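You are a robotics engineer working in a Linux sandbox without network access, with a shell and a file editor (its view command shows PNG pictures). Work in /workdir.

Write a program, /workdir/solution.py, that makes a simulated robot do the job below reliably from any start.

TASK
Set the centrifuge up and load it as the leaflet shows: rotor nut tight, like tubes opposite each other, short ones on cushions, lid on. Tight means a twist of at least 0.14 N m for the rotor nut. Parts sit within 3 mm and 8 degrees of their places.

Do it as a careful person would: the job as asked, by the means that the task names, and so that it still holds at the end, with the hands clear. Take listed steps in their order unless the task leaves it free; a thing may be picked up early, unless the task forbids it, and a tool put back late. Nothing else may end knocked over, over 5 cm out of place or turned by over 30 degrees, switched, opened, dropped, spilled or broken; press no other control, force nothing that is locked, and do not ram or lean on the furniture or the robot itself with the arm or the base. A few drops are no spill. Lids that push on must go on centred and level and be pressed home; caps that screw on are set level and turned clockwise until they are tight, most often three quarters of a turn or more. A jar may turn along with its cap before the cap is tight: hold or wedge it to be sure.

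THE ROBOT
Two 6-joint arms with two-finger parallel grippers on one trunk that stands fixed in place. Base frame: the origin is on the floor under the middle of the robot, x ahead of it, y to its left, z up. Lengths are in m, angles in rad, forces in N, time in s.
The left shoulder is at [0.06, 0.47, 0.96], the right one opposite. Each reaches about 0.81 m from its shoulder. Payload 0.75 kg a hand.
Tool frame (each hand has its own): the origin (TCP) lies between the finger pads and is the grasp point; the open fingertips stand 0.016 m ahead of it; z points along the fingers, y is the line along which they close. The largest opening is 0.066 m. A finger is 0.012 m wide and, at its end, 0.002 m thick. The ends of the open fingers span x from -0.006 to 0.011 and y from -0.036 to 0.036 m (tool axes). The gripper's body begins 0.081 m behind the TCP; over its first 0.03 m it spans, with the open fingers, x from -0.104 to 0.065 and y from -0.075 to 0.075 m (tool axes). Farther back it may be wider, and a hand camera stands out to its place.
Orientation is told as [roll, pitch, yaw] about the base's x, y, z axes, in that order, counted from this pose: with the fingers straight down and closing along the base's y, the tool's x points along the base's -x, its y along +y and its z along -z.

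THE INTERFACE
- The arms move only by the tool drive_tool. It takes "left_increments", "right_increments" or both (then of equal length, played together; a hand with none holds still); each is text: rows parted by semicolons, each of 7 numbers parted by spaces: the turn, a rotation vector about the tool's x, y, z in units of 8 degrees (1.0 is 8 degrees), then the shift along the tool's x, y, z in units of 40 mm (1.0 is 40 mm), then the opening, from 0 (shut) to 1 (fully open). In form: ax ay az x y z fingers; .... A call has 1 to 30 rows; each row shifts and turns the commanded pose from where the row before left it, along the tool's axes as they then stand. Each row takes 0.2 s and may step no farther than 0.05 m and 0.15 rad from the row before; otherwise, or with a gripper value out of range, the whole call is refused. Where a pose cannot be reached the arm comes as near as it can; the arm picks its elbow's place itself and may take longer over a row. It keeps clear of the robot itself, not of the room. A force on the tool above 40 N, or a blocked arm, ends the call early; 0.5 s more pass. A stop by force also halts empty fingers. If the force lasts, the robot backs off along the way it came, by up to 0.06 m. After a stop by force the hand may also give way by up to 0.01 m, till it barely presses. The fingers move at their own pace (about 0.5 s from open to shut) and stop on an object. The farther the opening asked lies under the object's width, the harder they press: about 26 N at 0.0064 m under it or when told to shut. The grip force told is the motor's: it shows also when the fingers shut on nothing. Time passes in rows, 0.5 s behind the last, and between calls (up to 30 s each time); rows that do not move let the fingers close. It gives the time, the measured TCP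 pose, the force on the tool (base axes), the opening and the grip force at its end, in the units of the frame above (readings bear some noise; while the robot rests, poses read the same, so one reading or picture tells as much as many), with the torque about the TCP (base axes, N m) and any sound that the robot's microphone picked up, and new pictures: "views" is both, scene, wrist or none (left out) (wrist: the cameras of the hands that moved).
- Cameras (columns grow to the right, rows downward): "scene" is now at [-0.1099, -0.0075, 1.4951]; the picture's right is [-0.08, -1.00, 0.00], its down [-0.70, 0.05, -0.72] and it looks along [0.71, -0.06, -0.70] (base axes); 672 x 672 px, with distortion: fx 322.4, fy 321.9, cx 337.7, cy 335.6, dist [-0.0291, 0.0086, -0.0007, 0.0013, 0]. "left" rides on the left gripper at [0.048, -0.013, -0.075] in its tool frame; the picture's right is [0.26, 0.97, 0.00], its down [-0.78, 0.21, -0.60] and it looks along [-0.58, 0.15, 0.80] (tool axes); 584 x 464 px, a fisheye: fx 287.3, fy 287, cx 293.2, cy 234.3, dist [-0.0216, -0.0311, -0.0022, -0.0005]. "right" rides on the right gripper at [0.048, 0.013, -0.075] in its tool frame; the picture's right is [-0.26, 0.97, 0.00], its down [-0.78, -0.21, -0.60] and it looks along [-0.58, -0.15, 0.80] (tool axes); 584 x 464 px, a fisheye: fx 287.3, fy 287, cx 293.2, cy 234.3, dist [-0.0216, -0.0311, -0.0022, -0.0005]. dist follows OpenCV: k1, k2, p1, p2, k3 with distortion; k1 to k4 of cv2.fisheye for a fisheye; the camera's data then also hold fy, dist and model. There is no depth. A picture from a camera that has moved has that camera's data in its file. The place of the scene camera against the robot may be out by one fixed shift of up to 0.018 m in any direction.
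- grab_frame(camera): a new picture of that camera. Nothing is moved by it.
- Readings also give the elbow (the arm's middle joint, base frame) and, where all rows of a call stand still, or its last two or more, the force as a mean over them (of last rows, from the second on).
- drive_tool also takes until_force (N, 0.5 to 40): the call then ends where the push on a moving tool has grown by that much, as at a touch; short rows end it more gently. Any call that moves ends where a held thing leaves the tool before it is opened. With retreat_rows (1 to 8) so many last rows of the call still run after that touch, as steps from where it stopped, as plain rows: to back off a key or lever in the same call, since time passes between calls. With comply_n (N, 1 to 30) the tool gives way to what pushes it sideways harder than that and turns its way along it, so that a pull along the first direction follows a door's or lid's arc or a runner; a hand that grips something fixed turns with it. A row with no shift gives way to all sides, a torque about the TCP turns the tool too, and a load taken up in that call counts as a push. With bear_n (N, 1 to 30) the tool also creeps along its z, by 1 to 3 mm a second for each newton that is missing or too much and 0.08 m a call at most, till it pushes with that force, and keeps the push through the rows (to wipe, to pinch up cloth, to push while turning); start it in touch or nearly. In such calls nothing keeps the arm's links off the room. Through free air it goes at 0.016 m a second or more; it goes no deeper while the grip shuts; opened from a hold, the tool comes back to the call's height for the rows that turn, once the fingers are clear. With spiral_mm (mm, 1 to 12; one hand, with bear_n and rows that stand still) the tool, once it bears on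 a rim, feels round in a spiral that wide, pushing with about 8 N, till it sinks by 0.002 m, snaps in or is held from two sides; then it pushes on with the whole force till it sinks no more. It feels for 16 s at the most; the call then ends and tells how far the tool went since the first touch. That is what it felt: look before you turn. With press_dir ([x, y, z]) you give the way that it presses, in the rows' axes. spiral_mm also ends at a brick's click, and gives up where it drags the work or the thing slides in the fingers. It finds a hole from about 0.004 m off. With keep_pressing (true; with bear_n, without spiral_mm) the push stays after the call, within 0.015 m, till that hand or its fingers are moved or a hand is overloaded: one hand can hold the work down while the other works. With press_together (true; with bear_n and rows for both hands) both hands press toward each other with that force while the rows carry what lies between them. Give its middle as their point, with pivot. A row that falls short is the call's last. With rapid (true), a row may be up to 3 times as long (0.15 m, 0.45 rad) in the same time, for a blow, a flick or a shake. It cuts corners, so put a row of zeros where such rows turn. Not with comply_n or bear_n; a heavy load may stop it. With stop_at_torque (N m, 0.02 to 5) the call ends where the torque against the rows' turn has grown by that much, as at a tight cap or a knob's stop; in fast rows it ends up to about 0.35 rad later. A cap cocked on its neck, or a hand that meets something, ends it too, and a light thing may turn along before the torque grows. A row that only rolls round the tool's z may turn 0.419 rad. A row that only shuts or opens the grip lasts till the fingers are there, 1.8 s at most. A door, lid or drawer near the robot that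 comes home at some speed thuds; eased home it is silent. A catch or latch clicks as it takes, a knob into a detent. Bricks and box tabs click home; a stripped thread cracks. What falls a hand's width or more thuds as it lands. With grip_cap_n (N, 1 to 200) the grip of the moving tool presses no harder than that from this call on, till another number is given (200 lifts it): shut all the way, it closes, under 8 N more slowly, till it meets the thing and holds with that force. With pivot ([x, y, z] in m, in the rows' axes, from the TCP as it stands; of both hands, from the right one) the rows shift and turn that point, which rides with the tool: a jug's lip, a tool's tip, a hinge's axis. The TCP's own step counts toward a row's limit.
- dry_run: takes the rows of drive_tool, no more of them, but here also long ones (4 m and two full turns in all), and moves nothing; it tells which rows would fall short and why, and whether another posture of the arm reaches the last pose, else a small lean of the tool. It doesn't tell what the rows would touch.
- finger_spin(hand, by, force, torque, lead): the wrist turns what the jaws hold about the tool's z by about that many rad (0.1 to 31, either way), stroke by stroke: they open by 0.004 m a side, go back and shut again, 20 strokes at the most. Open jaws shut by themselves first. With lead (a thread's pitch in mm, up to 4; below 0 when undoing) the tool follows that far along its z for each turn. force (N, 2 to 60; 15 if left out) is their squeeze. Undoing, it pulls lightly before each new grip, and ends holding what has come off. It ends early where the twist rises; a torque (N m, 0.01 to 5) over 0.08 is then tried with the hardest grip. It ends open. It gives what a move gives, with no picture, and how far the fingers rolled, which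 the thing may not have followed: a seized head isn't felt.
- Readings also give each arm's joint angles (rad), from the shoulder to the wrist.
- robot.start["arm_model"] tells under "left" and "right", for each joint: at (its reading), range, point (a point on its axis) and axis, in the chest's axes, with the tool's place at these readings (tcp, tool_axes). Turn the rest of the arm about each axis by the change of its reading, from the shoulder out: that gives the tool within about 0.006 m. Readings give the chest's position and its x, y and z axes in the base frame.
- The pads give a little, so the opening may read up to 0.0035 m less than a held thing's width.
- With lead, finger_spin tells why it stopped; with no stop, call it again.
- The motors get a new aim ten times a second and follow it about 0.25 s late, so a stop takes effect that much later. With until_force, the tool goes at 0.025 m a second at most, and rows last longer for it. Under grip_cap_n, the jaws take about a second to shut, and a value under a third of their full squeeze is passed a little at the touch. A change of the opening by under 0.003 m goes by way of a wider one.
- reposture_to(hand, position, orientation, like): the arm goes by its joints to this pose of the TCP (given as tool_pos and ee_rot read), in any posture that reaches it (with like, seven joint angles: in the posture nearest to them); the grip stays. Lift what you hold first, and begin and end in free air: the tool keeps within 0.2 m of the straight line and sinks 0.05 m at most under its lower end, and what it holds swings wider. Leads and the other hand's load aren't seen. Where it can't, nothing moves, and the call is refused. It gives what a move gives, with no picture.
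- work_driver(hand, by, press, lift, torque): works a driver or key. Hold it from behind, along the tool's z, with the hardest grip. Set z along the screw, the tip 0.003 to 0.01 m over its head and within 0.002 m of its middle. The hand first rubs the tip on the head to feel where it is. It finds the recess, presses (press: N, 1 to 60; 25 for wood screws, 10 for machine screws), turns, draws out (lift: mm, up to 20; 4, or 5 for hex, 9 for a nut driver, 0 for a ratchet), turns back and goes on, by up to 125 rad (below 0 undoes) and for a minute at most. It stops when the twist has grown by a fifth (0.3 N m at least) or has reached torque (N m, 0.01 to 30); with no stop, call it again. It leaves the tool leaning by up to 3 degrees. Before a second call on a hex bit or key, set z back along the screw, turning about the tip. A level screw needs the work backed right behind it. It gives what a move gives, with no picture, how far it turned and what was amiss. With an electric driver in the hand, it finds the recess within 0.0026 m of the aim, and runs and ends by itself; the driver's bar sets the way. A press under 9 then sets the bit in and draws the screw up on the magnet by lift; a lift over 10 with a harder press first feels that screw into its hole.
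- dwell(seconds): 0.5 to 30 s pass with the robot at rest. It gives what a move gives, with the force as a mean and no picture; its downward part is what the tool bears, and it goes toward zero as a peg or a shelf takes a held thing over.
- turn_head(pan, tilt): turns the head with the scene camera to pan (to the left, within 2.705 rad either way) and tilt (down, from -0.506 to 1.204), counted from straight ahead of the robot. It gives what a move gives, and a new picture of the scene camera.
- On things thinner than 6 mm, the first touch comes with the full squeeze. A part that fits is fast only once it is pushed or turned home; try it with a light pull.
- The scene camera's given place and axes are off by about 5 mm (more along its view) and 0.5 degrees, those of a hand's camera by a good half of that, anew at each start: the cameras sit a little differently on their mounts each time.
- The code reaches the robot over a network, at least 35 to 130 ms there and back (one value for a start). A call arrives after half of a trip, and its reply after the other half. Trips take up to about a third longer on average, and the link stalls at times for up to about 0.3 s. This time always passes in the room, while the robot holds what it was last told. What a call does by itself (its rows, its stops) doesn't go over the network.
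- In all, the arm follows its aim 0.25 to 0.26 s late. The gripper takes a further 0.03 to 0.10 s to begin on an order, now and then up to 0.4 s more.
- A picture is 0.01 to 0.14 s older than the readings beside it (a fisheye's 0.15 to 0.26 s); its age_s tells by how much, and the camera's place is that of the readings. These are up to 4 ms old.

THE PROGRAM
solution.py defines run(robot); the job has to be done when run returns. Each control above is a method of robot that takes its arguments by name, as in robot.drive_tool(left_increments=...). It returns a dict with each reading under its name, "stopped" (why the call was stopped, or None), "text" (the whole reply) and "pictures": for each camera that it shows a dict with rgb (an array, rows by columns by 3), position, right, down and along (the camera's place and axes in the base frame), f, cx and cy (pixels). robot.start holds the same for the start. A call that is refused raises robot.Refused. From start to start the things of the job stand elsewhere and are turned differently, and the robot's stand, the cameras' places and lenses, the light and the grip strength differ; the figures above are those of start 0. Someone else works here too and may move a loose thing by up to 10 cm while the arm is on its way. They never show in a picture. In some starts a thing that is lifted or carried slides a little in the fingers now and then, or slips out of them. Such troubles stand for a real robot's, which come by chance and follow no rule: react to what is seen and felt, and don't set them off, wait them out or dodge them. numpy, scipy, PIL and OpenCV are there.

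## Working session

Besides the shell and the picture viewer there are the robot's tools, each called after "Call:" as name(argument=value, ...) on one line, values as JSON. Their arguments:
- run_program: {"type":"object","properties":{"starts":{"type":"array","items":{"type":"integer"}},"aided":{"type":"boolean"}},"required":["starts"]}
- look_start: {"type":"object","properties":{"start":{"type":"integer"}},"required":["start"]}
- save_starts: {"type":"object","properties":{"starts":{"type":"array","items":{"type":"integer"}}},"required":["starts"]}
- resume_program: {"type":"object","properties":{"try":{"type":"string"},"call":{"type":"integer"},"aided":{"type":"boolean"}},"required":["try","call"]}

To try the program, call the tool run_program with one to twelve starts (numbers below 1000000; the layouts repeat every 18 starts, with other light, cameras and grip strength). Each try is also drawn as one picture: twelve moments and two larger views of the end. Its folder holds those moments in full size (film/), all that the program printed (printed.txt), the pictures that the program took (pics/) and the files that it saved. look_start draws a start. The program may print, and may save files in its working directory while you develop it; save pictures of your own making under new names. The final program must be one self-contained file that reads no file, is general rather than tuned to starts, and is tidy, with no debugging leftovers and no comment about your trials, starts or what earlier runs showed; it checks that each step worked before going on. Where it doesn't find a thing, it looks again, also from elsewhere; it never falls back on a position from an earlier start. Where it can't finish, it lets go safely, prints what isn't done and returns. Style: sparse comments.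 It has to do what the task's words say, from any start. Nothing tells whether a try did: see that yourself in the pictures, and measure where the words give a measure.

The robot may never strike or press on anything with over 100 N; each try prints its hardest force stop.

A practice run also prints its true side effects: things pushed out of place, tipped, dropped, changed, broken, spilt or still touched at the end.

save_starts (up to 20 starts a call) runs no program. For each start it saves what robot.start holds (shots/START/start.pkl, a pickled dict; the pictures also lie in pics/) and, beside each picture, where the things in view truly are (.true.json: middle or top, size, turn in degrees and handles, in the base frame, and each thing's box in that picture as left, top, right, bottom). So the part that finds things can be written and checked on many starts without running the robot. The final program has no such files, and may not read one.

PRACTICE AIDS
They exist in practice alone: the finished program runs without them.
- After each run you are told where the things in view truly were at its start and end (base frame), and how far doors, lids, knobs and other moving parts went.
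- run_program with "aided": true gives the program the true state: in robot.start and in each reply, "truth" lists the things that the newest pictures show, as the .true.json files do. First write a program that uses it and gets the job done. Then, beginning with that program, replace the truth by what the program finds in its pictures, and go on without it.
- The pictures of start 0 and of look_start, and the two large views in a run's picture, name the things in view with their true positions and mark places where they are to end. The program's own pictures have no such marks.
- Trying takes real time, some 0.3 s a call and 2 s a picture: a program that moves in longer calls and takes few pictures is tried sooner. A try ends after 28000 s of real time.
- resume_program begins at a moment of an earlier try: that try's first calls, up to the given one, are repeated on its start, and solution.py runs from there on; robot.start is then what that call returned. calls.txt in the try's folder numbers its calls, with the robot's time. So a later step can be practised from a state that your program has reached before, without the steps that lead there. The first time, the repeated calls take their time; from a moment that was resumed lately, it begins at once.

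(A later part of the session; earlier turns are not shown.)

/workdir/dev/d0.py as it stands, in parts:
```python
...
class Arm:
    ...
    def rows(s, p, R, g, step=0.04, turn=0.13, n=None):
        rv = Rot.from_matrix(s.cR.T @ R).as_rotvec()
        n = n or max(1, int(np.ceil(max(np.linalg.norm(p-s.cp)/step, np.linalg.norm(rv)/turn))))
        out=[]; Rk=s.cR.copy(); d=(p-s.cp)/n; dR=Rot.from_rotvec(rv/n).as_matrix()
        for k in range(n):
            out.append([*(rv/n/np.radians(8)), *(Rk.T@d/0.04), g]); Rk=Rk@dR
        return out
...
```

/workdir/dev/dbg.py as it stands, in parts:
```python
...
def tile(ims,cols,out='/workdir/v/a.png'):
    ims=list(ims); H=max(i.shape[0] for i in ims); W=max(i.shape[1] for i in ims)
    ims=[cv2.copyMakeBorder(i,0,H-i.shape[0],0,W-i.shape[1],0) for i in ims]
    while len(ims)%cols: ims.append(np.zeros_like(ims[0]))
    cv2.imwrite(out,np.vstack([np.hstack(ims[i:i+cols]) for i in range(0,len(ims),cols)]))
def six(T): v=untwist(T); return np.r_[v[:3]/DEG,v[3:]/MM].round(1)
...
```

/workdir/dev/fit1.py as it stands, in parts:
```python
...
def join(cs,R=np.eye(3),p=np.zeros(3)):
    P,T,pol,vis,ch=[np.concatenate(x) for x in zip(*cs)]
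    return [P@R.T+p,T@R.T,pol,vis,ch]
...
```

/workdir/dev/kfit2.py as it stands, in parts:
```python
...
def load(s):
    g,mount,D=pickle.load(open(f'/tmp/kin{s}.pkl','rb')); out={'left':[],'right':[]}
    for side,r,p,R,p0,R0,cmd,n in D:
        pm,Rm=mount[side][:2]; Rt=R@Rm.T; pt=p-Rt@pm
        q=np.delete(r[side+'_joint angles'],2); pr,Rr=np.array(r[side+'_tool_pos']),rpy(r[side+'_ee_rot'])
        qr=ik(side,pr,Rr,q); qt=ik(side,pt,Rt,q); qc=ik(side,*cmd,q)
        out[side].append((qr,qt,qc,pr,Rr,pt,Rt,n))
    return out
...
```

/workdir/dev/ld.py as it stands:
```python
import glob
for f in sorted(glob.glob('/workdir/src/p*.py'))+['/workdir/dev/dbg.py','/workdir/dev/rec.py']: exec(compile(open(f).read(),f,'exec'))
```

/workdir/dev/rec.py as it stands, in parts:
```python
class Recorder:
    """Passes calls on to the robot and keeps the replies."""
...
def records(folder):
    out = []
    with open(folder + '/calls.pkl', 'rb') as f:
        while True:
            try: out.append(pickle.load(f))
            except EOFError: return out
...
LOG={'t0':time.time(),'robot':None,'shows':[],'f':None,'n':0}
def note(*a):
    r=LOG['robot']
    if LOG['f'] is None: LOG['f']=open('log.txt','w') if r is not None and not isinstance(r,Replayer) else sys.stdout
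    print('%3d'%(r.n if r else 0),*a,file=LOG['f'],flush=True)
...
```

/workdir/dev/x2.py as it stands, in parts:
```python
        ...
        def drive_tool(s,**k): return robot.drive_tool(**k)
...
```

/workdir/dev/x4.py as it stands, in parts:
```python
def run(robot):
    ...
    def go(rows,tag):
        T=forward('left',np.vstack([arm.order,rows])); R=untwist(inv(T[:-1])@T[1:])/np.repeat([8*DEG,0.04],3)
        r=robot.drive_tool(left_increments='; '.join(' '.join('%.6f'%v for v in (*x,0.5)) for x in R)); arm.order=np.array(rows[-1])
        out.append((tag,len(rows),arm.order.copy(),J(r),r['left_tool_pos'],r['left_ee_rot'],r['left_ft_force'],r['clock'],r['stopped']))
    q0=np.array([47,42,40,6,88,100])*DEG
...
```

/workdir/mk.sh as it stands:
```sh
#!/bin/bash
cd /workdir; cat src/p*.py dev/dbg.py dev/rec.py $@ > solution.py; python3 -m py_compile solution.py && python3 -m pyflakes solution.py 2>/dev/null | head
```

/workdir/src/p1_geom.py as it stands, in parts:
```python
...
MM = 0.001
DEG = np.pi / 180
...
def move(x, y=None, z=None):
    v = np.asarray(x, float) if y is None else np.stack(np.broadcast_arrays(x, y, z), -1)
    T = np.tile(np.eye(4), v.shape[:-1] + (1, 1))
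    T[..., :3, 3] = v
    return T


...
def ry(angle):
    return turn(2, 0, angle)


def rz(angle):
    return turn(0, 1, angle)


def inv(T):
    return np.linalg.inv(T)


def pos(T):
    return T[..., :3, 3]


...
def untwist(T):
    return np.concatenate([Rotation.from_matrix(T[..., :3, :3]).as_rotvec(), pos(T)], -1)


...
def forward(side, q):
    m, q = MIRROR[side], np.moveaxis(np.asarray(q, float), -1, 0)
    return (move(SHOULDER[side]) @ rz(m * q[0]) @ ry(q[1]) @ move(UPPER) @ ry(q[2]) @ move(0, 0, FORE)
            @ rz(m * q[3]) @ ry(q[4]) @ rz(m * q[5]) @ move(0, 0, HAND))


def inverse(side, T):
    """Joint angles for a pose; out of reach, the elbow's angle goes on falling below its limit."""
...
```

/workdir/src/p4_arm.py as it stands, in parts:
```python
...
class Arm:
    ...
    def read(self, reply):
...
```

View /workdir/v/a.png

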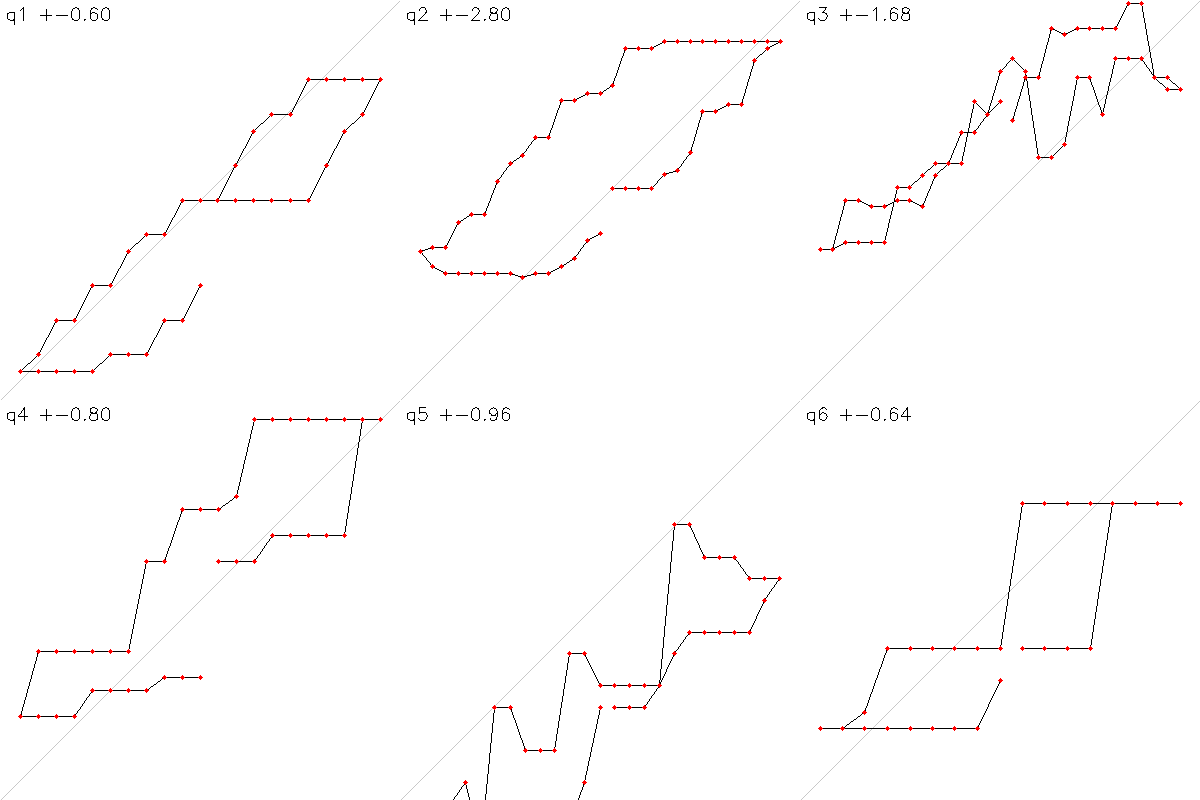

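```bash
cd /workdir; cat > dev/j5.py <<'E'
exec(open('/workdir/dev/ld.py').read())
out=pickle.load(open('/workdir/runs/011_start7/out.pkl','rb'))
O=np.array([o[2] for o in out]); Q=np.array([o[3] for o in out]); tags=[o[0] for o in out]
for j in (0,2,3,5):
    i=[k for k,t in enumerate(tags) if t=='tri%d'%j]
    print('joint',j)
    for k in i[:34]:
        C=forward('left',O[k]); T=forward('left',Q[k]); R=rz(-47*-1*DEG)
        print('%.2f'%((O[k,j]-O[3,j])/DEG),((Q[k]-Q[3])/DEG).round(2),'pos',((np.array(out[k][4])-pos(C))@R[:3,:3].T/MM).round(1),'rot',six(inv(C)@T)[:3],out[k][6])
E
python3 dev/j5.py
```

```text
joint 0
0.06 [0. 0. 0. 0. 0. 0.] pos [-0.9 -0.2 -7.5] rot [-0.7 -0.1  0.3] [-3.5, 2.7, -1.6]
0.12 [ 0.    0.   -0.06  0.    0.    0.  ] pos [-0.8  0.5 -7.6] rot [-0.6 -0.1  0.3] [-2.5, 2.6, -0.3]
0.18 [ 0.    0.   -0.06  0.    0.    0.11] pos [-0.8  1.1 -7.7] rot [-0.6 -0.1  0.1] [0.6, -1.2, 1.2]
0.24 [0.   0.   0.   0.   0.   0.23] pos [-0.7  1.7 -7.8] rot [-0.6 -0.1 -0.1] [-3.6, 3.5, -1.0]
0.30 [ 0.    0.   -0.06  0.    0.    0.23] pos [-0.7  2.2 -7.9] rot [-0.6 -0.1 -0.1] [2.3, -1.7, 1.7]
0.36 [0.   0.   0.   0.   0.   0.23] pos [-0.7  2.6 -8.2] rot [-0.6 -0.1 -0.2] [0.9, -0.8, 1.6]
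0.42 [0.11 0.   0.   0.   0.   0.4 ] pos [-0.8  2.1 -8.3] rot [-0.6 -0.1 -0.3] [-3.1, 3.2, -1.6]
0.48 [ 0.23  0.06  0.23  0.   -0.4   0.34] pos [ 0.   1.6 -9.3] rot [-0.5 -0.1 -0.2] [1.6, -1.3, 1.2]
0.54 [ 0.29  0.06  0.23  0.   -0.4   0.34] pos [ 0.2  1.6 -9.5] rot [-0.5 -0.1 -0.2] [1.8, -1.7, 2.0]
0.60 [ 0.4   0.06  0.23  0.   -0.46  0.34] pos [ 0.1  1.5 -9.9] rot [-0.5 -0.1 -0.2] [1.5, -1.7, 1.6]
0.54 [ 0.4   0.06  0.23  0.   -0.46  0.34] pos [  0.1   0.8 -10.1] rot [-0.5 -0.1 -0.1] [1.1, -0.2, 1.3]
0.48 [ 0.4   0.06  0.52  0.   -0.69  0.23] pos [ -0.    0.4 -11.4] rot [-0.6 -0.1  0. ] [3.9, -3.6, 2.0]
0.42 [ 0.4   0.06  0.63  0.   -0.69  0.23] pos [ -0.1  -0.3 -12.2] rot [-0.7 -0.1  0.1] [4.2, -4.3, 1.8]
0.36 [ 0.4   0.06  0.74  0.   -0.69  0.23] pos [ -0.3  -0.9 -12.4] rot [-0.8 -0.1  0.1] [-0.4, 0.2, -0.9]
0.30 [ 0.29  0.06  0.74  0.   -0.69  0.  ] pos [ -0.2  -1.1 -12.4] rot [-0.8 -0.1  0.3] [-0.1, -0.3, 0.1]
0.24 [ 0.29  0.06  0.74  0.   -0.69  0.  ] pos [ -0.3  -1.6 -12.4] rot [-0.8 -0.1  0.3] [-0.9, 0.1, 0.3]
0.18 [ 0.23  0.06  0.63  0.06 -0.29  0.11] pos [ -1.5  -1.4 -12.3] rot [-1.1 -0.1  0.2] [-5.3, 5.3, -2.7]
0.12 [ 0.11  0.06  0.34  0.06 -0.17  0.11] pos [ -1.4  -0.9 -10.5] rot [-0.9 -0.1  0.2] [-5.8, 6.5, -3.1]
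0.06 [ 0.    0.06  0.34  0.17 -0.06  0.11] pos [ -1.4  -1.3 -10.4] rot [-1.   0.   0.2] [-1.3, 1.4, -0.7]
0.00 [ 0.    0.06  0.34  0.17 -0.06  0.11] pos [ -1.2  -1.5 -10.6] rot [-1.   0.   0.2] [-1.8, 1.4, -0.1]
-0.06 [ 0.    0.06  0.34  0.17 -0.06  0.11] pos [ -1.1  -1.7 -10.6] rot [-1.1  0.   0.3] [-2.8, 1.9, 0.0]
-0.12 [-0.11  0.06  0.34  0.17 -0.17  0.23] pos [ -1.   -2.1 -11. ] rot [-0.9  0.   0.1] [4.8, -4.1, 1.4]
-0.18 [-0.11  0.06  0.4   0.17 -0.29  0.23] pos [ -1.   -2.4 -11.3] rot [-0.9  0.1  0.2] [3.2, -2.9, 1.4]
-0.24 [-0.17  0.06  0.4   0.17 -0.29  0.23] pos [ -0.9  -2.1 -11.3] rot [-0.9  0.1  0.2] [-0.8, 1.2, -0.8]
-0.30 [-0.29  0.06  0.4   0.17 -0.29  0.23] pos [ -0.9  -1.5 -11.4] rot [-0.9  0.   0.1] [-1.3, 0.7, -1.0]
-0.36 [-0.29  0.06  0.4   0.17 -0.29  0.23] pos [ -1.   -1.7 -11.4] rot [-0.9  0.1  0.2] [2.5, -3.2, 2.2]
-0.42 [-0.4   0.06  0.4   0.17 -0.29  0.23] pos [ -1.   -1.6 -11.6] rot [-0.9  0.   0.1] [3.7, -3.0, 1.9]
-0.48 [-0.4   0.06  0.4   0.17 -0.29  0.23] pos [ -1.1  -1.6 -11.7] rot [-0.9  0.1  0.2] [0.1, -0.6, -0.5]
-0.54 [-0.52  0.06  0.52  0.17 -0.29  0.11] pos [ -1.   -1.6 -11.8] rot [-1.   0.   0.2] [1.0, -1.0, -0.2]
-0.60 [-0.57  0.06  0.52  0.17 -0.29  0.11] pos [ -1.1  -1.7 -11.9] rot [-1.   0.   0.2] [0.7, -1.1, 1.1]
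-0.54 [-0.57  0.06  0.52  0.06 -0.29  0.23] pos [ -1.   -0.9 -12. ] rot [-1.  -0.1  0.1] [0.1, -0.4, 0.8]
-0.48 [-0.57  0.06  0.52  0.06 -0.29  0.23] pos [ -1.   -0.3 -12. ] rot [-1.  -0.1 -0. ] [-0.1, -1.1, 0.1]
-0.42 [-0.57  0.06  0.52  0.06 -0.29  0.23] pos [ -1.    0.3 -12. ] rot [-0.9 -0.1 -0.1] [-3.8, 3.9, -1.9]
-0.36 [-0.57  0.06  0.52  0.06 -0.29  0.23] pos [ -1.    0.9 -12. ] rot [-0.9 -0.1 -0.1] [0.7, 0.3, 0.1]
joint 2
0.12 [-0.29 -0.52  0.74  0.06 -0.57  0.11] pos [-0.5  1.8 -6. ] rot [-0.2  0.  -0. ] [0.8, -1.4, 0.1]
0.24 [-0.29 -0.52  1.15  0.17 -0.8   0.11] pos [-0.6  2.  -7.5] rot [-0.3  0.1 -0.1] [-3.6, 3.5, -0.4]
0.36 [-0.29 -0.52  1.15  0.06 -0.8   0.11] pos [-0.4  2.  -6.9] rot [-0.1  0.  -0. ] [0.2, -0.1, 0.7]
0.48 [-0.29 -0.52  1.6   0.06 -0.97  0.11] pos [-0.6  1.9 -9.2] rot [-0.3 -0.  -0.1] [-3.6, 2.9, -0.2]
0.60 [-0.29 -0.4   1.55  0.06 -0.69  0.11] pos [-1.1  1.9 -8.6] rot [-0.5 -0.1 -0.1] [-6.2, 6.9, -2.7]
0.72 [-0.29 -0.4   1.6   0.06 -0.8   0.11] pos [-0.6  2.  -8.4] rot [-0.3 -0.  -0.1] [2.9, -3.2, 2.4]
0.84 [-0.29 -0.4   1.6   0.06 -0.8   0.11] pos [-0.3  1.8 -7.9] rot [-0.2 -0.  -0.1] [-1.5, 1.2, -0.1]
0.96 [-0.29 -0.4   1.6   0.06 -0.8   0.11] pos [ 0.   1.8 -7.3] rot [-0.1  0.  -0. ] [1.4, -1.4, 2.4]
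1.08 [-0.29 -0.4   1.6   0.06 -0.8   0.11] pos [ 0.3  1.8 -6.9] rot [ 0.  0. -0.] [2.8, -2.4, 1.3]
1.20 [-0.29 -0.4   1.83  0.06 -0.8  -0.06] pos [ 0.   2.1 -7.3] rot [-0.1  0.   0.1] [-0.2, 0.0, 0.2]
1.32 [-0.4  -0.4   1.83  0.06 -0.8  -0.17] pos [ 0.4  2.1 -6.8] rot [0.  0.  0.1] [1.0, -0.9, 1.4]
1.44 [-0.4   0.17  1.15  0.06  0.4  -0.17] pos [-1.1  2.2 -7.6] rot [-0.9 -0.1  0.2] [-6.3, 7.0, -2.7]
1.56 [-0.4   0.17  1.03  0.06  0.4  -0.17] pos [-0.7  2.1 -6.9] rot [-0.7 -0.1  0.2] [0.2, 0.1, 0.5]
1.68 [-0.4   0.17  1.03  0.06  0.4  -0.17] pos [-0.5  2.2 -6.4] rot [-0.6 -0.1  0.2] [-0.5, -0.5, 0.7]
1.56 [-0.4   0.17  1.15  0.06  0.4  -0.17] pos [-0.8  2.2 -7.3] rot [-0.8 -0.1  0.2] [-1.5, 1.1, 0.5]
1.44 [-0.4   0.17  1.15  0.06  0.4  -0.17] pos [-1.1  2.2 -8.1] rot [-0.9 -0.1  0.2] [-0.9, 1.9, -0.1]
1.32 [-0.4   0.17  1.32  0.06  0.   -0.17] pos [ -0.8   2.1 -10.4] rot [-0.8 -0.1  0.1] [-0.6, -0.5, 0.4]
1.20 [-0.4   0.17  1.32  0.06  0.   -0.17] pos [ -1.5   2.1 -11.2] rot [-0.9 -0.1  0.1] [-5.3, 4.9, -3.0]
1.08 [-0.4   0.17  1.32  0.06  0.11 -0.17] pos [ -1.7   2.2 -11.7] rot [-1.2 -0.2  0.1] [-3.9, 4.6, -1.9]
0.96 [-0.4   0.29  0.8   0.29  0.   -0.17] pos [-0.1  1.8 -9.3] rot [-0.8  0.1  0.1] [1.8, -3.2, 2.6]
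0.84 [-0.4   0.29  1.15  0.29 -0.06 -0.17] pos [ -0.9   1.8 -11.7] rot [-1.2  0.   0.1] [1.1, -2.3, 0.7]
0.72 [-0.4   0.29  1.15  0.29 -0.06 -0.17] pos [ -1.2   1.8 -12.5] rot [-1.3  0.   0.1] [-0.4, 0.3, 0.0]
0.60 [-0.4   0.17  0.52  0.29  0.34 -0.17] pos [-1.8  1.8 -9.9] rot [-1.1  0.1  0.1] [-6.3, 7.1, -2.1]
0.48 [-0.4   0.29  0.4   0.29  0.4  -0.17] pos [ -2.    1.9 -10.4] rot [-1.3  0.   0.1] [-3.6, 4.3, -1.5]
0.36 [-0.4   0.29  0.4   0.29  0.4  -0.17] pos [ -2.2   1.9 -11. ] rot [-1.4  0.   0.1] [-4.5, 3.8, -1.5]
0.24 [-0.4   0.29  1.2   0.29 -0.8  -0.17] pos [ -0.8   2.  -16.2] rot [-1.1  0.1  0. ] [4.2, -5.7, 1.4]
0.12 [-0.4   0.29  1.32  0.29 -0.8  -0.17] pos [ -1.2   2.  -17. ] rot [-1.3  0.  -0. ] [2.9, -1.5, 0.1]
0.00 [-0.4   0.29  1.2   0.17 -0.69 -0.17] pos [ -2.    2.  -17.5] rot [-1.4 -0.1 -0. ] [-4.4, 4.9, -2.4]
-0.12 [-0.4   0.29  0.8   0.17 -0.4  -0.17] pos [ -1.7   1.9 -15.8] rot [-1.4 -0.1  0. ] [-4.4, 4.9, -2.8]
-0.24 [-0.4   0.29  0.63  0.17 -0.57 -0.17] pos [ -0.9   2.2 -15.3] rot [-1.2 -0.1  0. ] [2.4, -2.1, 1.2]
-0.36 [-0.4   0.29  0.63  0.17 -0.57 -0.17] pos [ -1.3   2.2 -16. ] rot [-1.3 -0.1  0. ] [2.4, -2.6, 1.5]
-0.48 [-0.4   0.29  0.34  0.17 -0.4  -0.17] pos [ -1.4   2.1 -14.7] rot [-1.3 -0.1  0. ] [-5.3, 5.1, -2.5]
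-0.60 [-0.4   0.29  0.23  0.17 -0.4  -0.17] pos [ -1.6   2.1 -15.1] rot [-1.4 -0.1  0. ] [-5.5, 5.6, -1.7]
-0.72 [-0.4   0.29 -0.06  0.17 -0.57 -0.17] pos [ -0.4   2.4 -14.1] rot [-1. -0.  0.] [3.1, -3.7, 2.2]
joint 3
0.08 [-0.4   0.17  0.8   0.17 -0.46 -0.17] pos [ -1.4   2.9 -14.3] rot [-1.1 -0.1  0. ] [-5.7, 4.8, -2.2]
0.16 [-0.4   0.17  0.74  0.17 -0.4  -0.17] pos [ -1.4   3.2 -14.2] rot [-1.1 -0.2  0.1] [-4.4, 5.0, -3.5]
0.24 [-0.4   0.17  0.74  0.17 -0.4  -0.17] pos [ -1.3   3.6 -14.1] rot [-1.1 -0.3  0.1] [-4.6, 5.1, -2.2]
0.32 [-0.4   0.29  0.63  0.29 -0.57 -0.17] pos [ -0.3   3.2 -14. ] rot [-1.  -0.2  0.1] [2.6, -3.6, 1.4]
0.40 [-0.4   0.17  0.74  0.29 -0.57 -0.17] pos [ -0.3   3.5 -14.1] rot [-0.9 -0.3  0.1] [2.2, -2.4, 1.2]
0.48 [-0.4   0.17  0.74  0.29 -0.57 -0.17] pos [ -0.3   3.8 -14.2] rot [-0.9 -0.4  0.1] [1.8, -1.8, 2.2]
0.56 [-0.4   0.29  0.8   0.29 -0.57 -0.17] pos [ -0.5   4.1 -14.6] rot [-1.1 -0.5  0. ] [4.0, -3.7, 2.4]
0.64 [-0.4   0.17  0.8   0.29 -0.69 -0.17] pos [ -0.5   4.2 -14.6] rot [-0.8 -0.5  0.1] [0.9, -1.9, 1.1]
0.72 [-0.4   0.17  0.8   0.8  -0.46 -0.17] pos [ -1.    3.  -14.6] rot [-1.1 -0.2  0. ] [-3.2, 3.8, -2.1]
0.80 [-0.4   0.17  0.74  0.8  -0.4  -0.17] pos [ -1.3   3.2 -14.3] rot [-1.1 -0.2  0. ] [-4.7, 6.5, -2.5]
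0.72 [-0.4   0.17  0.34  0.8  -0.17 -0.17] pos [ -0.9   3.1 -11.9] rot [-1.  -0.1  0.1] [-6.7, 5.7, -2.1]
0.64 [-0.4   0.17  0.23  0.8  -0.06 -0.17] pos [ -0.8   2.8 -11.8] rot [-1.  -0.   0.1] [-1.1, 2.1, -0.1]
0.56 [-0.4   0.29  0.23  0.8  -0.06 -0.17] pos [ -0.8   2.6 -11.8] rot [-1.1  0.   0.1] [-1.8, 3.3, -0.4]
0.48 [-0.4   0.29  0.23  0.8  -0.06 -0.17] pos [ -0.8   2.3 -11.7] rot [-1.1  0.1  0.1] [-1.0, 2.4, -0.9]
0.40 [-0.4   0.29  0.23  0.8  -0.06 -0.17] pos [ -0.8   2.  -11.6] rot [-1.1  0.2  0.1] [-1.9, 2.4, -1.2]
0.32 [-0.4   0.29  0.23  0.8  -0.06 -0.17] pos [ -0.7   1.8 -11.7] rot [-1.2  0.2  0.1] [2.1, -1.7, 0.7]
0.24 [-0.4   0.29  0.23  0.8  -0.06 -0.17] pos [ -0.7   1.5 -11.8] rot [-1.2  0.3  0.1] [-1.9, 1.7, -1.1]
0.16 [-0.4   0.29  0.4   0.46 -0.57 -0.17] pos [  0.2   2.4 -13.1] rot [-0.8  0.1  0.1] [3.7, -4.0, 2.0]
0.08 [-0.4   0.29  0.63  0.4  -0.69 -0.17] pos [  0.    2.1 -13.9] rot [-0.9  0.1  0. ] [2.5, -2.6, 0.4]
0.00 [-0.4   0.29  0.63  0.4  -0.69 -0.17] pos [  0.    1.8 -14. ] rot [-0.9  0.2  0. ] [2.5, -2.5, 2.0]
-0.08 [-0.4   0.29  0.63  0.4  -0.69 -0.17] pos [ -0.1   1.6 -14. ] rot [-0.9  0.3  0. ] [-0.3, -0.2, -0.3]
-0.16 [-0.4   0.29  0.52  0.17  0.   -0.17] pos [ -1.9   2.3 -13.4] rot [-1.5  0.   0.1] [-5.2, 5.7, -3.0]
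-0.24 [-0.4   0.29  0.4   0.17  0.   -0.17] pos [ -1.8   2.1 -13.2] rot [-1.4  0.1  0.1] [-4.9, 5.7, -2.3]
-0.32 [-0.4   0.29  0.4  -0.23 -0.06 -0.17] pos [ -1.2   3.2 -13.3] rot [-1.3 -0.2  0.1] [0.8, -1.3, 1.5]
-0.40 [-0.4   0.29  0.4  -0.23 -0.17 -0.17] pos [ -1.    2.9 -13.3] rot [-1.2 -0.1  0.1] [1.1, -2.3, 1.5]
-0.48 [-0.4   0.29  0.4  -0.23 -0.17 -0.17] pos [ -1.    2.7 -13.4] rot [-1.2  0.   0.1] [1.2, -1.9, 1.2]
-0.56 [-0.4   0.29  0.4  -0.23 -0.29 -0.17] pos [ -1.    2.4 -13.5] rot [-1.1  0.1  0.1] [2.0, -2.7, 1.6]
-0.64 [-0.4   0.29  0.52 -0.23 -0.4  -0.17] pos [ -0.7   1.9 -13.5] rot [-1.1  0.2  0.1] [2.1, -2.9, 1.4]
-0.72 [-0.4   0.29  0.52 -0.23 -0.4  -0.17] pos [ -0.7   1.6 -13.5] rot [-1.1  0.3  0.1] [0.0, 0.3, -0.7]
-0.80 [-0.4   0.29  1.32 -0.52 -0.86 -0.17] pos [ -1.4   2.4 -18.1] rot [-1.4  0.   0. ] [5.3, -4.5, 2.3]
-0.72 [-0.4   0.29  1.32 -0.52 -0.86 -0.17] pos [ -1.4   2.8 -18.2] rot [-1.4 -0.1  0. ] [5.5, -4.7, 1.1]
-0.64 [-0.4   0.29  1.43 -0.52 -0.86 -0.17] pos [ -1.4   3.1 -18.3] rot [-1.5 -0.2  0. ] [4.1, -4.9, 2.0]
-0.56 [-0.4   0.29  1.43 -0.52 -0.97 -0.17] pos [ -1.3   3.4 -18.5] rot [-1.4 -0.2  0. ] [4.1, -4.4, 1.9]
-0.48 [-0.4   0.29  1.43 -0.4  -0.97 -0.17] pos [ -1.5   3.3 -18.4] rot [-1.4 -0.2 -0. ] [-1.6, 2.0, -1.1]
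joint 5
0.08 [-0.4   0.29  0.8   0.06 -0.57 -0.17] pos [ -1.1   2.8 -15.1] rot [-1.1 -0.2  0.1] [-1.4, 1.7, -1.4]
0.16 [-0.4   0.29  0.8   0.06 -0.46 -0.17] pos [ -1.    2.9 -15. ] rot [-1.3 -0.2  0.2] [-1.9, 2.7, -1.6]
0.24 [-0.4   0.29  0.8   0.06 -0.46 -0.17] pos [ -1.    2.9 -15. ] rot [-1.3 -0.2  0.3] [-2.7, 3.4, -1.1]
0.32 [-0.4   0.29  0.74  0.06 -0.46 -0.17] pos [ -1.    2.8 -14.9] rot [-1.2 -0.2  0.4] [-2.0, 2.1, -0.5]
0.40 [-0.4   0.29  0.74  0.06 -0.4   0.34] pos [ -1.3   3.  -14.8] rot [-1.3 -0.2 -0.1] [-3.3, 3.6, -1.5]
0.48 [-0.4   0.29  0.74  0.06 -0.4   0.34] pos [ -1.1   3.  -14.6] rot [-1.3 -0.2  0. ] [-3.4, 2.7, -1.9]
0.56 [-0.4   0.29  0.74  0.06 -0.4   0.34] pos [ -1.    2.9 -14.5] rot [-1.3 -0.2  0.1] [-2.8, 3.4, -1.8]
0.64 [-0.4   0.29  0.63  0.06 -0.4   0.34] pos [ -1.    2.9 -14.4] rot [-1.1 -0.2  0.2] [-1.9, 2.5, -1.4]
0.56 [-0.4   0.29  0.63  0.06 -0.4   0.34] pos [ -1.    2.8 -14.3] rot [-1.1 -0.2  0.1] [-2.8, 3.0, -0.7]
0.48 [-0.4   0.29  0.63  0.06 -0.4   0.34] pos [ -1.    2.8 -14.2] rot [-1.1 -0.2  0. ] [-2.7, 1.8, -1.5]
0.40 [-0.4   0.29  0.63  0.06 -0.4   0.34] pos [ -1.    2.8 -14.1] rot [-1.1 -0.2 -0.1] [-1.8, 2.8, -1.4]
0.32 [-0.4   0.29  0.63  0.06 -0.4   0.34] pos [ -0.8   2.8 -14.1] rot [-1.1 -0.2 -0.1] [-2.0, 1.9, -1.9]
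0.24 [-0.4   0.29  0.52  0.06 -0.4   0.34] pos [ -0.8   2.8 -14.1] rot [-1.  -0.2 -0.2] [-1.1, 2.0, -0.8]
0.16 [-0.4   0.29  0.52  0.06 -0.29  0.34] pos [ -1.1   2.8 -14. ] rot [-1.1 -0.2 -0.3] [-5.2, 4.5, -2.6]
0.08 [-0.4   0.29  0.52  0.06 -0.29  0.34] pos [ -1.    2.8 -13.8] rot [-1.1 -0.2 -0.4] [-2.7, 3.4, -1.4]
0.00 [-0.4   0.29  0.52  0.29 -0.29 -0.17] pos [ -0.9   2.1 -13.7] rot [-1.2  0.   0.1] [1.3, -1.9, 1.9]
-0.08 [-0.4   0.29  0.52  0.29 -0.29 -0.17] pos [ -0.8   2.1 -13.8] rot [-1.2  0.  -0. ] [1.3, -0.9, 0.3]
-0.16 [-0.4   0.29  0.52  0.29 -0.4  -0.17] pos [ -0.9   2.2 -13.8] rot [-1.1  0.1 -0.1] [1.1, -2.2, 1.2]
-0.24 [-0.4   0.29  0.52  0.29 -0.4  -0.17] pos [ -0.8   2.3 -13.9] rot [-1.1  0.1 -0.2] [2.2, -1.5, 1.6]
-0.32 [-0.4   0.29  0.52  0.29 -0.4  -0.17] pos [ -0.9   2.3 -14. ] rot [-1.1  0.1 -0.3] [-1.4, 0.1, 0.7]
-0.40 [-0.4   0.29  0.52  0.29 -0.4  -0.17] pos [ -0.9   2.3 -14. ] rot [-1.1  0.1 -0.3] [-0.1, -0.2, 0.1]
-0.48 [-0.4   0.29  0.52  0.06 -0.46 -0.4 ] pos [ -0.5   3.1 -14. ] rot [-1.  -0.1 -0.2] [3.1, -3.9, 2.2]
-0.56 [-0.4   0.29  0.63  0.06 -0.57 -0.46] pos [ -0.5   3.1 -14.4] rot [-1.  -0.1 -0.2] [3.6, -4.8, 0.3]
-0.64 [-0.4   0.29  0.74  0.06 -0.57 -0.46] pos [ -0.6   3.1 -14.5] rot [-1.1 -0.2 -0.3] [0.6, -0.4, 0.5]
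-0.56 [-0.4   0.29  0.74  0.06 -0.57 -0.46] pos [ -0.6   3.1 -14.5] rot [-1.1 -0.2 -0.2] [0.7, -0.7, 0.0]
-0.48 [-0.4   0.29  0.74  0.   -0.57 -0.46] pos [ -0.6   3.1 -14.5] rot [-1.1 -0.2 -0.1] [0.5, 0.0, 0.4]
-0.40 [-0.4   0.29  0.74  0.   -0.57 -0.46] pos [ -0.7   3.  -14.5] rot [-1.1 -0.2 -0.1] [0.7, -0.3, 0.1]
-0.32 [-0.4   0.29  0.74  0.   -0.4  -0.46] pos [ -1.3   2.9 -14.8] rot [-1.2 -0.3  0. ] [-5.0, 3.8, -2.6]
-0.24 [-0.4   0.29  0.63  0.   -0.4  -0.46] pos [ -1.2   2.8 -14.6] rot [-1.1 -0.2  0.1] [-4.7, 5.0, -2.7]
-0.16 [-0.4   0.29  0.63  0.   -0.29 -0.46] pos [ -1.2   2.9 -14.5] rot [-1.2 -0.3  0.2] [-3.1, 3.5, -2.5]
-0.08 [-0.4   0.29  0.63  0.   -0.29 -0.46] pos [ -1.1   2.8 -14.3] rot [-1.2 -0.3  0.3] [-3.7, 3.6, -1.0]
0.00 [-0.4   0.29  0.63  0.06 -0.57 -0.29] pos [ -0.2   2.9 -14.2] rot [-1.  -0.2  0.2] [3.9, -4.5, 2.1]
```

```bash
cd /workdir; cat > dev/j6.py <<'E'
exec(open('/workdir/dev/ld.py').read())
out=pickle.load(open('/workdir/runs/011_start7/out.pkl','rb')); R=records('/workdir/runs/011_start7')[1:]
O=np.array([o[2] for o in out]); Q=np.array([o[3] for o in out]); tags=[o[0] for o in out]
def jac(side,q):
    T=forward(side,q+1e-6*np.eye(7,6,-1)); d=untwist(inv(T[0])@T[1:])/1e-6; Rm=T[0,:3,:3]
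    return np.hstack([d[:,3:]@Rm.T,d[:,:3]@Rm.T])
tau=np.array([jac('left',q)@np.r_[r[2]['left_ft_force'],r[2]['left_wrist_torque']] for q,r in zip(Q,R)])
lag=(O-Q)/DEG
ims=[]
for j in range(6):
    im=np.full((400,400,3),255,np.uint8); x=lag[:,j]-lag[:,j].mean(); y=tau[:,j]
    P=np.c_[200+180*x/abs(x).max(),200-180*y/abs(y).max()].astype(int)
    for k,p in enumerate(P): cv2.circle(im,tuple(p),2,(int(255*k/len(P)),0,255-int(255*k/len(P))),-1)
    cv2.putText(im,'q%d lag+-%.2f tau+-%.2f'%(j+1,abs(x).max(),abs(y).max()),(5,20),0,0.6,(0,0,0)); ims.append(im)
    print(j,np.polyfit(lag[:,j],y,1),np.corrcoef(x,y)[0,1])
tile(ims,3)
i=[k for k,t in enumerate(tags) if t=='tri3']
for k in i: print(lag[k].round(2),tau[k].round(2))
E
python3 dev/j6.py
```

```text
0 [-0.07  0.02] -0.0356398989600584
1 [-0.46 -0.1 ] -0.3698183128581329
2 [0.03 0.23] 0.010546278655439813
3 [-0.1  -0.01] -0.1460329086456537
4 [-1.03  1.19] -0.38074048169763713
5 [-0.  0.] -0.029259654018742517
[ 0.3  -0.4  -1.88 -0.11  1.08  0.59] [0.64 1.06 1.86 0.17 1.44 0.  ]
[ 0.3  -0.4  -1.83 -0.03  1.03  0.59] [ 0.02  1.81  2.16 -0.11  1.32 -0.02]
[ 0.3  -0.4  -1.83  0.05  1.03  0.59] [ 0.02  1.02  1.72 -0.08  1.28  0.02]
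[ 0.3  -0.51 -1.71  0.02  1.2   0.59] [ 0.24 -0.63 -1.09  0.15 -0.81  0.01]
[ 0.3  -0.4  -1.83  0.1   1.2   0.59] [-0.04 -0.57 -0.86 -0.01 -0.61 -0.01]
[ 0.3  -0.4  -1.83  0.18  1.2   0.59] [-0.09 -1.08 -1.   -0.04 -0.43 -0.  ]
[ 0.3  -0.51 -1.88  0.26  1.2   0.59] [-0.32 -1.17 -1.56 -0.06 -1.01  0.  ]
[ 0.3  -0.4  -1.88  0.34  1.31  0.59] [ 0.33 -0.53 -0.62  0.12 -0.36  0.  ]
[ 0.3  -0.4  -1.88 -0.1   1.08  0.59] [-0.06  1.05  1.43 -0.07  0.95  0.01]
[ 0.3  -0.4  -1.83 -0.02  1.03  0.59] [-0.42  1.22  2.05 -0.26  1.55 -0.  ]
[ 0.3  -0.4  -1.42 -0.1   0.8   0.59] [ 0.75  0.95  2.02  0.12  1.69 -0.01]
[ 0.3  -0.4  -1.31 -0.18  0.68  0.59] [-0.3   0.04  0.43 -0.11  0.47 -0.01]
[ 0.3  -0.51 -1.31 -0.26  0.68  0.59] [-0.42  0.17  0.73 -0.16  0.73 -0.04]
[ 0.3  -0.51 -1.31 -0.34  0.68  0.59] [-0.47  0.47  0.69 -0.14  0.5   0.01]
[ 0.3  -0.51 -1.31 -0.42  0.68  0.59] [-0.09  0.64  0.9  -0.05  0.64  0.01]
[ 0.3  -0.51 -1.31 -0.5   0.68  0.59] [-0.25 -0.25 -0.56 -0.02 -0.44 -0.  ]
[ 0.3  -0.51 -1.31 -0.58  0.68  0.59] [0.15 0.57 0.76 0.05 0.52 0.03]
[ 0.3  -0.51 -1.48 -0.31  1.2   0.59] [-0.07 -0.93 -1.42  0.07 -1.   -0.  ]
[ 0.3  -0.51 -1.71 -0.34  1.31  0.59] [-0.1  -0.16 -0.71  0.02 -0.7   0.01]
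[ 0.3  -0.51 -1.71 -0.42  1.31  0.59] [-0.15 -1.1  -1.25  0.01 -0.76  0.01]
[ 0.3  -0.51 -1.71 -0.5   1.31  0.59] [0.21 0.16 0.1  0.08 0.01 0.  ]
[ 0.3  -0.51 -1.6  -0.35  0.62  0.59] [ 0.08  1.48  2.13 -0.03  1.48  0.  ]
[ 0.3  -0.51 -1.48 -0.43  0.62  0.59] [-0.06  1.05  1.84 -0.06  1.4   0.01]
[ 0.3  -0.51 -1.48 -0.11  0.68  0.59] [ 0.15 -0.7  -0.6   0.13 -0.2   0.02]
[ 0.3  -0.51 -1.48 -0.19  0.8   0.59] [ 0.41 -0.73 -0.79  0.18 -0.42  0.  ]
[ 0.3  -0.51 -1.48 -0.27  0.8   0.59] [ 0.2  -0.55 -0.65  0.11 -0.37  0.01]
[ 0.3  -0.51 -1.48 -0.35  0.91  0.59] [ 0.17 -0.78 -0.98  0.07 -0.61 -0.01]
[ 0.3  -0.51 -1.6  -0.43  1.03  0.59] [ 0.19 -0.71 -1.01  0.16 -0.7   0.01]
[ 0.3  -0.51 -1.6  -0.51  1.03  0.59] [-0.16  0.39  0.26 -0.01  0.05  0.06]
[ 0.3  -0.51 -2.4  -0.3   1.48  0.59] [-0.57 -1.11 -1.8  -0.08 -1.3   0.01]
[ 0.3  -0.51 -2.4  -0.22  1.48  0.59] [-0.59 -0.43 -1.46 -0.13 -1.33  0.01]
[ 0.3  -0.51 -2.51 -0.14  1.48  0.59] [ 0.11 -0.99 -1.65  0.14 -1.23 -0.01]
[ 0.3  -0.51 -2.51 -0.06  1.6   0.59] [-0.06 -0.91 -1.53  0.05 -1.12 -0.03]
[ 0.3  -0.51 -2.51 -0.09  1.6   0.59] [-0.08  0.54  0.73 -0.08  0.47  0.  ]
[ 0.3  -0.51 -2.4  -0.01  1.43  0.59] [-0.28  0.75  1.43 -0.17  1.12 -0.  ]
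[ 0.3  -0.51 -2.11  0.07  1.2   0.59] [ 0.1   0.51  0.72 -0.02  0.47 -0.01]
[ 0.3  -0.51 -2.11  0.15  1.2   0.59] [-0.21  0.5   0.77 -0.11  0.53 -0.02]
[ 0.3  -0.51 -2.11  0.17  1.2   0.59] [0.53 0.48 0.73 0.08 0.56 0.  ]
[ 0.3  -0.51 -2.11  0.25  1.2   0.59] [-0.82  0.49  0.75 -0.36  0.53 -0.02]
[ 0.3  -0.51 -2.    0.33  1.2   0.59] [-0.22  0.69  0.76 -0.15  0.44 -0.04]
```

View /workdir/v/a.png

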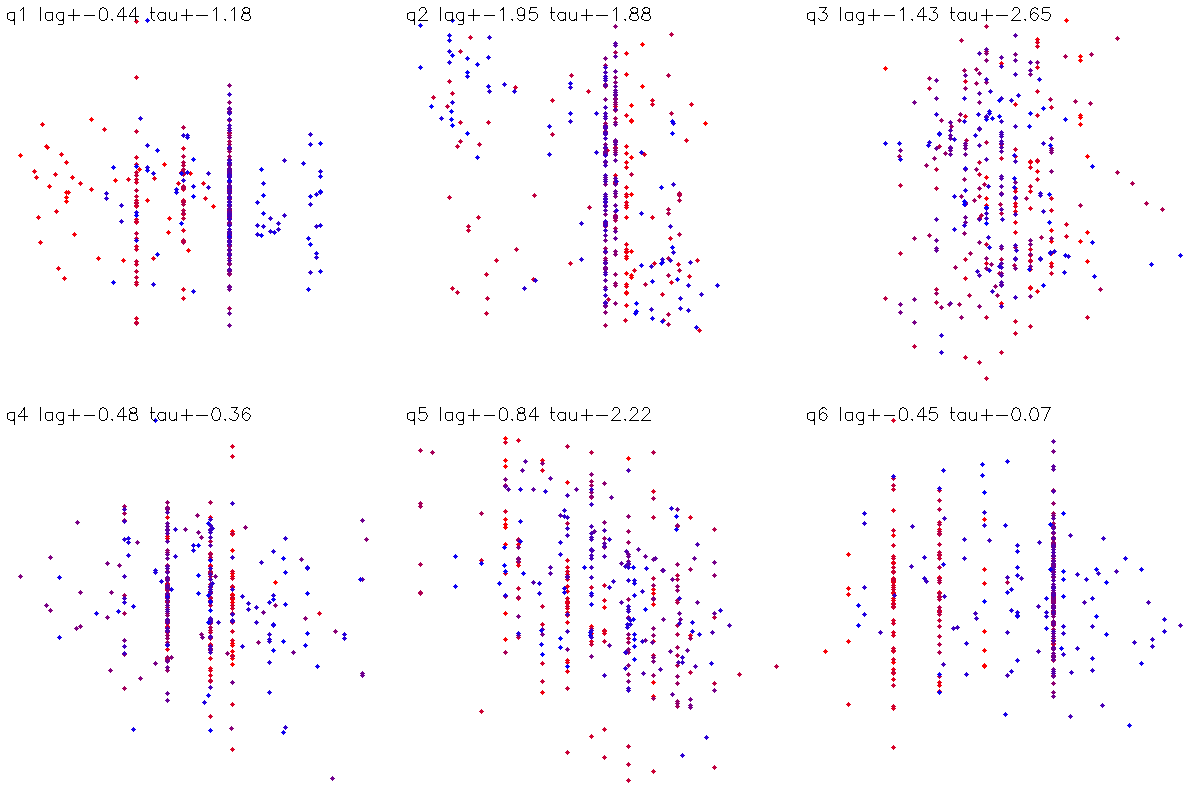

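```bash
cd /workdir; cat > dev/x5.py <<'E'

def run(robot):
    robot = Recorder(robot); LOG['robot']=robot
    arm = Arm(robot,'left'); out=[]
    J=lambda r: np.array(r['left_joint angles'])[[0,1,3,4,5,6]]
    def keep(r,tag,n): out.append((tag,n,arm.order.copy(),J(r),r['left_tool_pos'],r['left_ee_rot'],r['left_ft_force'],r['clock'],r['stopped']))
    def go(rows,tag,**kw):
        T=forward('left',np.vstack([arm.order,rows])); R=untwist(inv(T[:-1])@T[1:])/np.repeat([8*DEG,0.04],3)
        r=robot.drive_tool(left_increments='; '.join(' '.join('%.6f'%v for v in (*x,0.5)) for x in R),**kw); arm.order=np.array(rows[-1]); keep(r,tag,len(rows)); return r
    def rep(q,tag):
        T=forward('left',q)@ry(np.pi)
        r=robot.reposture_to(hand='left',position=list(map(float,pos(T))),orientation=list(map(float,Rotation.from_matrix(T[:3,:3]).as_euler('xyz'))),like=list(map(float,np.insert(q,2,0)))); arm.order=q.copy(); keep(r,tag,0); return r
    q0=np.array([47,42,40,6,88,100])*DEG; back=np.array([2,4,3,2,2,2])*DEG
    note(rep(q0-back,'rep')['text'])
    go([q0],'go')
    for k in range(3): go([q0],'rest')
    for k in range(20): go([q0+(k%2==0)*0.05*DEG*np.eye(6)[5]],'ab')
    for k in range(12): go([q0+(k%2==0)*0.001*DEG*np.eye(6)[5]],'tiny')
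    for k in range(8):
        go([q0-back]*2,'away'); go(list(np.linspace(q0-back,q0,5)[1:])+[q0]*2,'return')
    for k in range(4):
        go([q0-back]*2,'away'); rep(q0,'repret')
    T=forward('left',q0)
    for k in range(40): go([inverse('left',move(0,0,-0.5*MM*(k+1))@T)],'down')
    for k in range(20): go([inverse('left',move(0,0,-0.02-2*MM*(k+1))@T)],'down2')
    pickle.dump(out,open('out.pkl','wb'))
E
./mk.sh dev/x5.py
```

```text
(no output)
```

Call:
run_program(starts=[7], aided=true)

```text
start 7: the program crashed; ended at 2 s after 2 calls; force stops 0; side effects: none; picture: runs/012_start7/film.png
truly, at the start (base frame, m): centrifuge middle [0.418, 0.011, 0.794], turned -92.0 degrees; damper ring middle [0.258, 0.35, 0.745], turned 110.0 degrees; rotor middle [0.44, 0.335, 0.767], turned -90.0 degrees; tube sleeve middle [0.338, 0.477, 0.773], turned -174.0 degrees; yellow-capped tube middle [0.563, -0.205, 0.785], turned -90.0 degrees; tube sleeve middle [0.672, 0.315, 0.773], turned 0.0 degrees; purple-capped tube middle [0.563, -0.325, 0.785], turned -90.0 degrees; tube sleeve middle [0.616, 0.045, 0.773], turned -65.0 degrees; tube cushion middle [0.633, 0.296, 0.75], turned -47.0 degrees; short green-capped tube middle [0.657, -0.074, 0.771], turned -44.0 degrees; tube sleeve middle [0.604, 0.416, 0.773], turned 31.0 degrees; yellow-capped tube middle [0.563, -0.285, 0.785], turned -90.0 degrees; tube sleeve middle [0.417, 0.215, 0.777], turned -115.0 degrees; purple-capped tube middle [0.563, -0.245, 0.785], turned -90.0 degrees; tube sleeve middle [0.563, 0.205, 0.777], turned -90.0 degrees; tube cushion middle [0.647, 0.378, 0.75], turned 141.0 degrees
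truly, at the end (base frame, m): centrifuge middle [0.418, 0.011, 0.794], turned -92.0 degrees; damper ring middle [0.258, 0.35, 0.745], turned 110.0 degrees; rotor middle [0.44, 0.335, 0.767], turned -90.0 degrees; tube sleeve middle [0.338, 0.477, 0.773], turned -174.0 degrees; yellow-capped tube middle [0.563, -0.205, 0.785], turned -90.0 degrees; tube sleeve middle [0.672, 0.315, 0.773], turned 0.0 degrees; purple-capped tube middle [0.563, -0.325, 0.785], turned -90.0 degrees; tube sleeve middle [0.616, 0.045, 0.773], turned -65.0 degrees; tube cushion middle [0.633, 0.296, 0.75], turned -47.0 degrees; short green-capped tube middle [0.657, -0.074, 0.771], turned -44.0 degrees; tube sleeve middle [0.604, 0.416, 0.773], turned 31.0 degrees; yellow-capped tube middle [0.563, -0.285, 0.785], turned -90.0 degrees; tube sleeve middle [0.417, 0.215, 0.777], turned -115.0 degrees; purple-capped tube middle [0.563, -0.245, 0.785], turned -90.0 degrees; tube sleeve middle [0.563, 0.205, 0.777], turned -90.0 degrees; tube cushion middle [0.647, 0.378, 0.75], turned 141.0 degrees
Traceback (most recent call last):
  File "solution.py", line 1448, in run
    go([q0],'go')
    ~~^^^^^^^^^^^
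  File "solution.py", line 1442, in go
    r=robot.drive_tool(left_increments='; '.join(' '.join('%.6f'%v for v in (*x,0.5)) for x in R),**kw); arm.order=np.array(rows[-1]); keep(r,tag,len(rows)); return r
  File "solution.py", line 1374, in call
    t = time.time(); r = getattr(s.robot, name)(**kw); s.busy += time.time() - t; s.n += 1; s.keep(name, kw, r)
                         ~~~~~~~~~~~~~~~~~~~~~~^^^^^^
Refused: row 1 steps farther than a row can; nothing moved
```

```bash
cd /workdir; cat > dev/j7.py <<'E'
exec(open('/workdir/dev/ld.py').read())
f=sorted(glob.glob('/workdir/runs/0*'))[-1]
out=pickle.load(open(f+'/out.pkl','rb')); R=rz(47*DEG)[:3,:3]
for tag,n,O,Q,p,e,F,c,st in out:
    if tag!='away': print('%-6s'%tag,'lag',((O-Q)/DEG).round(2),'pos',(R@(np.array(p)-pos(forward('left',O)))/MM).round(1),(R@F).round(0),c,st or '')
E
head -3 runs/012*/log.txt; python3 dev/j7.py
```

```text
  1 clock: 1.6
left_tool_pos: [0.4621, 0.0472, 1.0395]
left_ee_rot: [-0.291, 0.101, 0.897]Traceback (most recent call last):
  File "/workdir/dev/j7.py", line 3, in <module>
    out=pickle.load(open(f+'/out.pkl','rb')); R=rz(47*DEG)[:3,:3]
                    ~~~~^^^^^^^^^^^^^^^^^^^
FileNotFoundError: [Errno 2] No such file or directory: '/workdir/runs/012_start7/out.pkl'
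```

```bash
cd /workdir; sed -i "s/go(\[q0\],'go')/go([q0-back\/2,q0],'go')/; s/go(\[q0-back\]\*2,'away')/go([q0-back\/2,q0-back,q0-back],'away')/g" dev/x5.py; ./mk.sh dev/x5.py
```

```text
(no output)
```

Call:
run_program(starts=[7], aided=true)

```text
start 7: the program ran to its end; ended at 109 s after 121 calls; force stops 0; side effects: none; picture: runs/013_start7/film.png
truly, at the start (base frame, m): centrifuge middle [0.418, 0.011, 0.794], turned -92.0 degrees; damper ring middle [0.258, 0.35, 0.745], turned 110.0 degrees; rotor middle [0.44, 0.335, 0.767], turned -90.0 degrees; tube sleeve middle [0.338, 0.477, 0.773], turned -174.0 degrees; yellow-capped tube middle [0.563, -0.205, 0.785], turned -90.0 degrees; tube sleeve middle [0.672, 0.315, 0.773], turned 0.0 degrees; purple-capped tube middle [0.563, -0.325, 0.785], turned -90.0 degrees; tube sleeve middle [0.616, 0.045, 0.773], turned -65.0 degrees; tube cushion middle [0.633, 0.296, 0.75], turned -47.0 degrees; short green-capped tube middle [0.657, -0.074, 0.771], turned -44.0 degrees; tube sleeve middle [0.604, 0.416, 0.773], turned 31.0 degrees; yellow-capped tube middle [0.563, -0.285, 0.785], turned -90.0 degrees; tube sleeve middle [0.417, 0.215, 0.777], turned -115.0 degrees; purple-capped tube middle [0.563, -0.245, 0.785], turned -90.0 degrees; tube sleeve middle [0.563, 0.205, 0.777], turned -90.0 degrees; tube cushion middle [0.647, 0.378, 0.75], turned 141.0 degrees
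truly, at the end (base frame, m): centrifuge middle [0.418, 0.011, 0.794], turned -92.0 degrees; damper ring middle [0.258, 0.35, 0.745], turned 110.0 degrees; rotor middle [0.44, 0.335, 0.767], turned -90.0 degrees; tube sleeve middle [0.338, 0.477, 0.773], turned -174.0 degrees; yellow-capped tube middle [0.563, -0.205, 0.785], turned -90.0 degrees; tube sleeve middle [0.672, 0.315, 0.773], turned 0.0 degrees; purple-capped tube middle [0.563, -0.325, 0.785], turned -90.0 degrees; tube sleeve middle [0.616, 0.045, 0.773], turned -65.0 degrees; tube cushion middle [0.633, 0.296, 0.75], turned -47.0 degrees; short green-capped tube middle [0.657, -0.074, 0.771], turned -44.0 degrees; tube sleeve middle [0.604, 0.416, 0.773], turned 31.0 degrees; yellow-capped tube middle [0.563, -0.285, 0.785], turned -90.0 degrees; tube sleeve middle [0.417, 0.215, 0.777], turned -115.0 degrees; purple-capped tube middle [0.563, -0.245, 0.785], turned -90.0 degrees; tube sleeve middle [0.563, 0.205, 0.777], turned -90.0 degrees; tube cushion middle [0.647, 0.378, 0.75], turned 141.0 degrees
```

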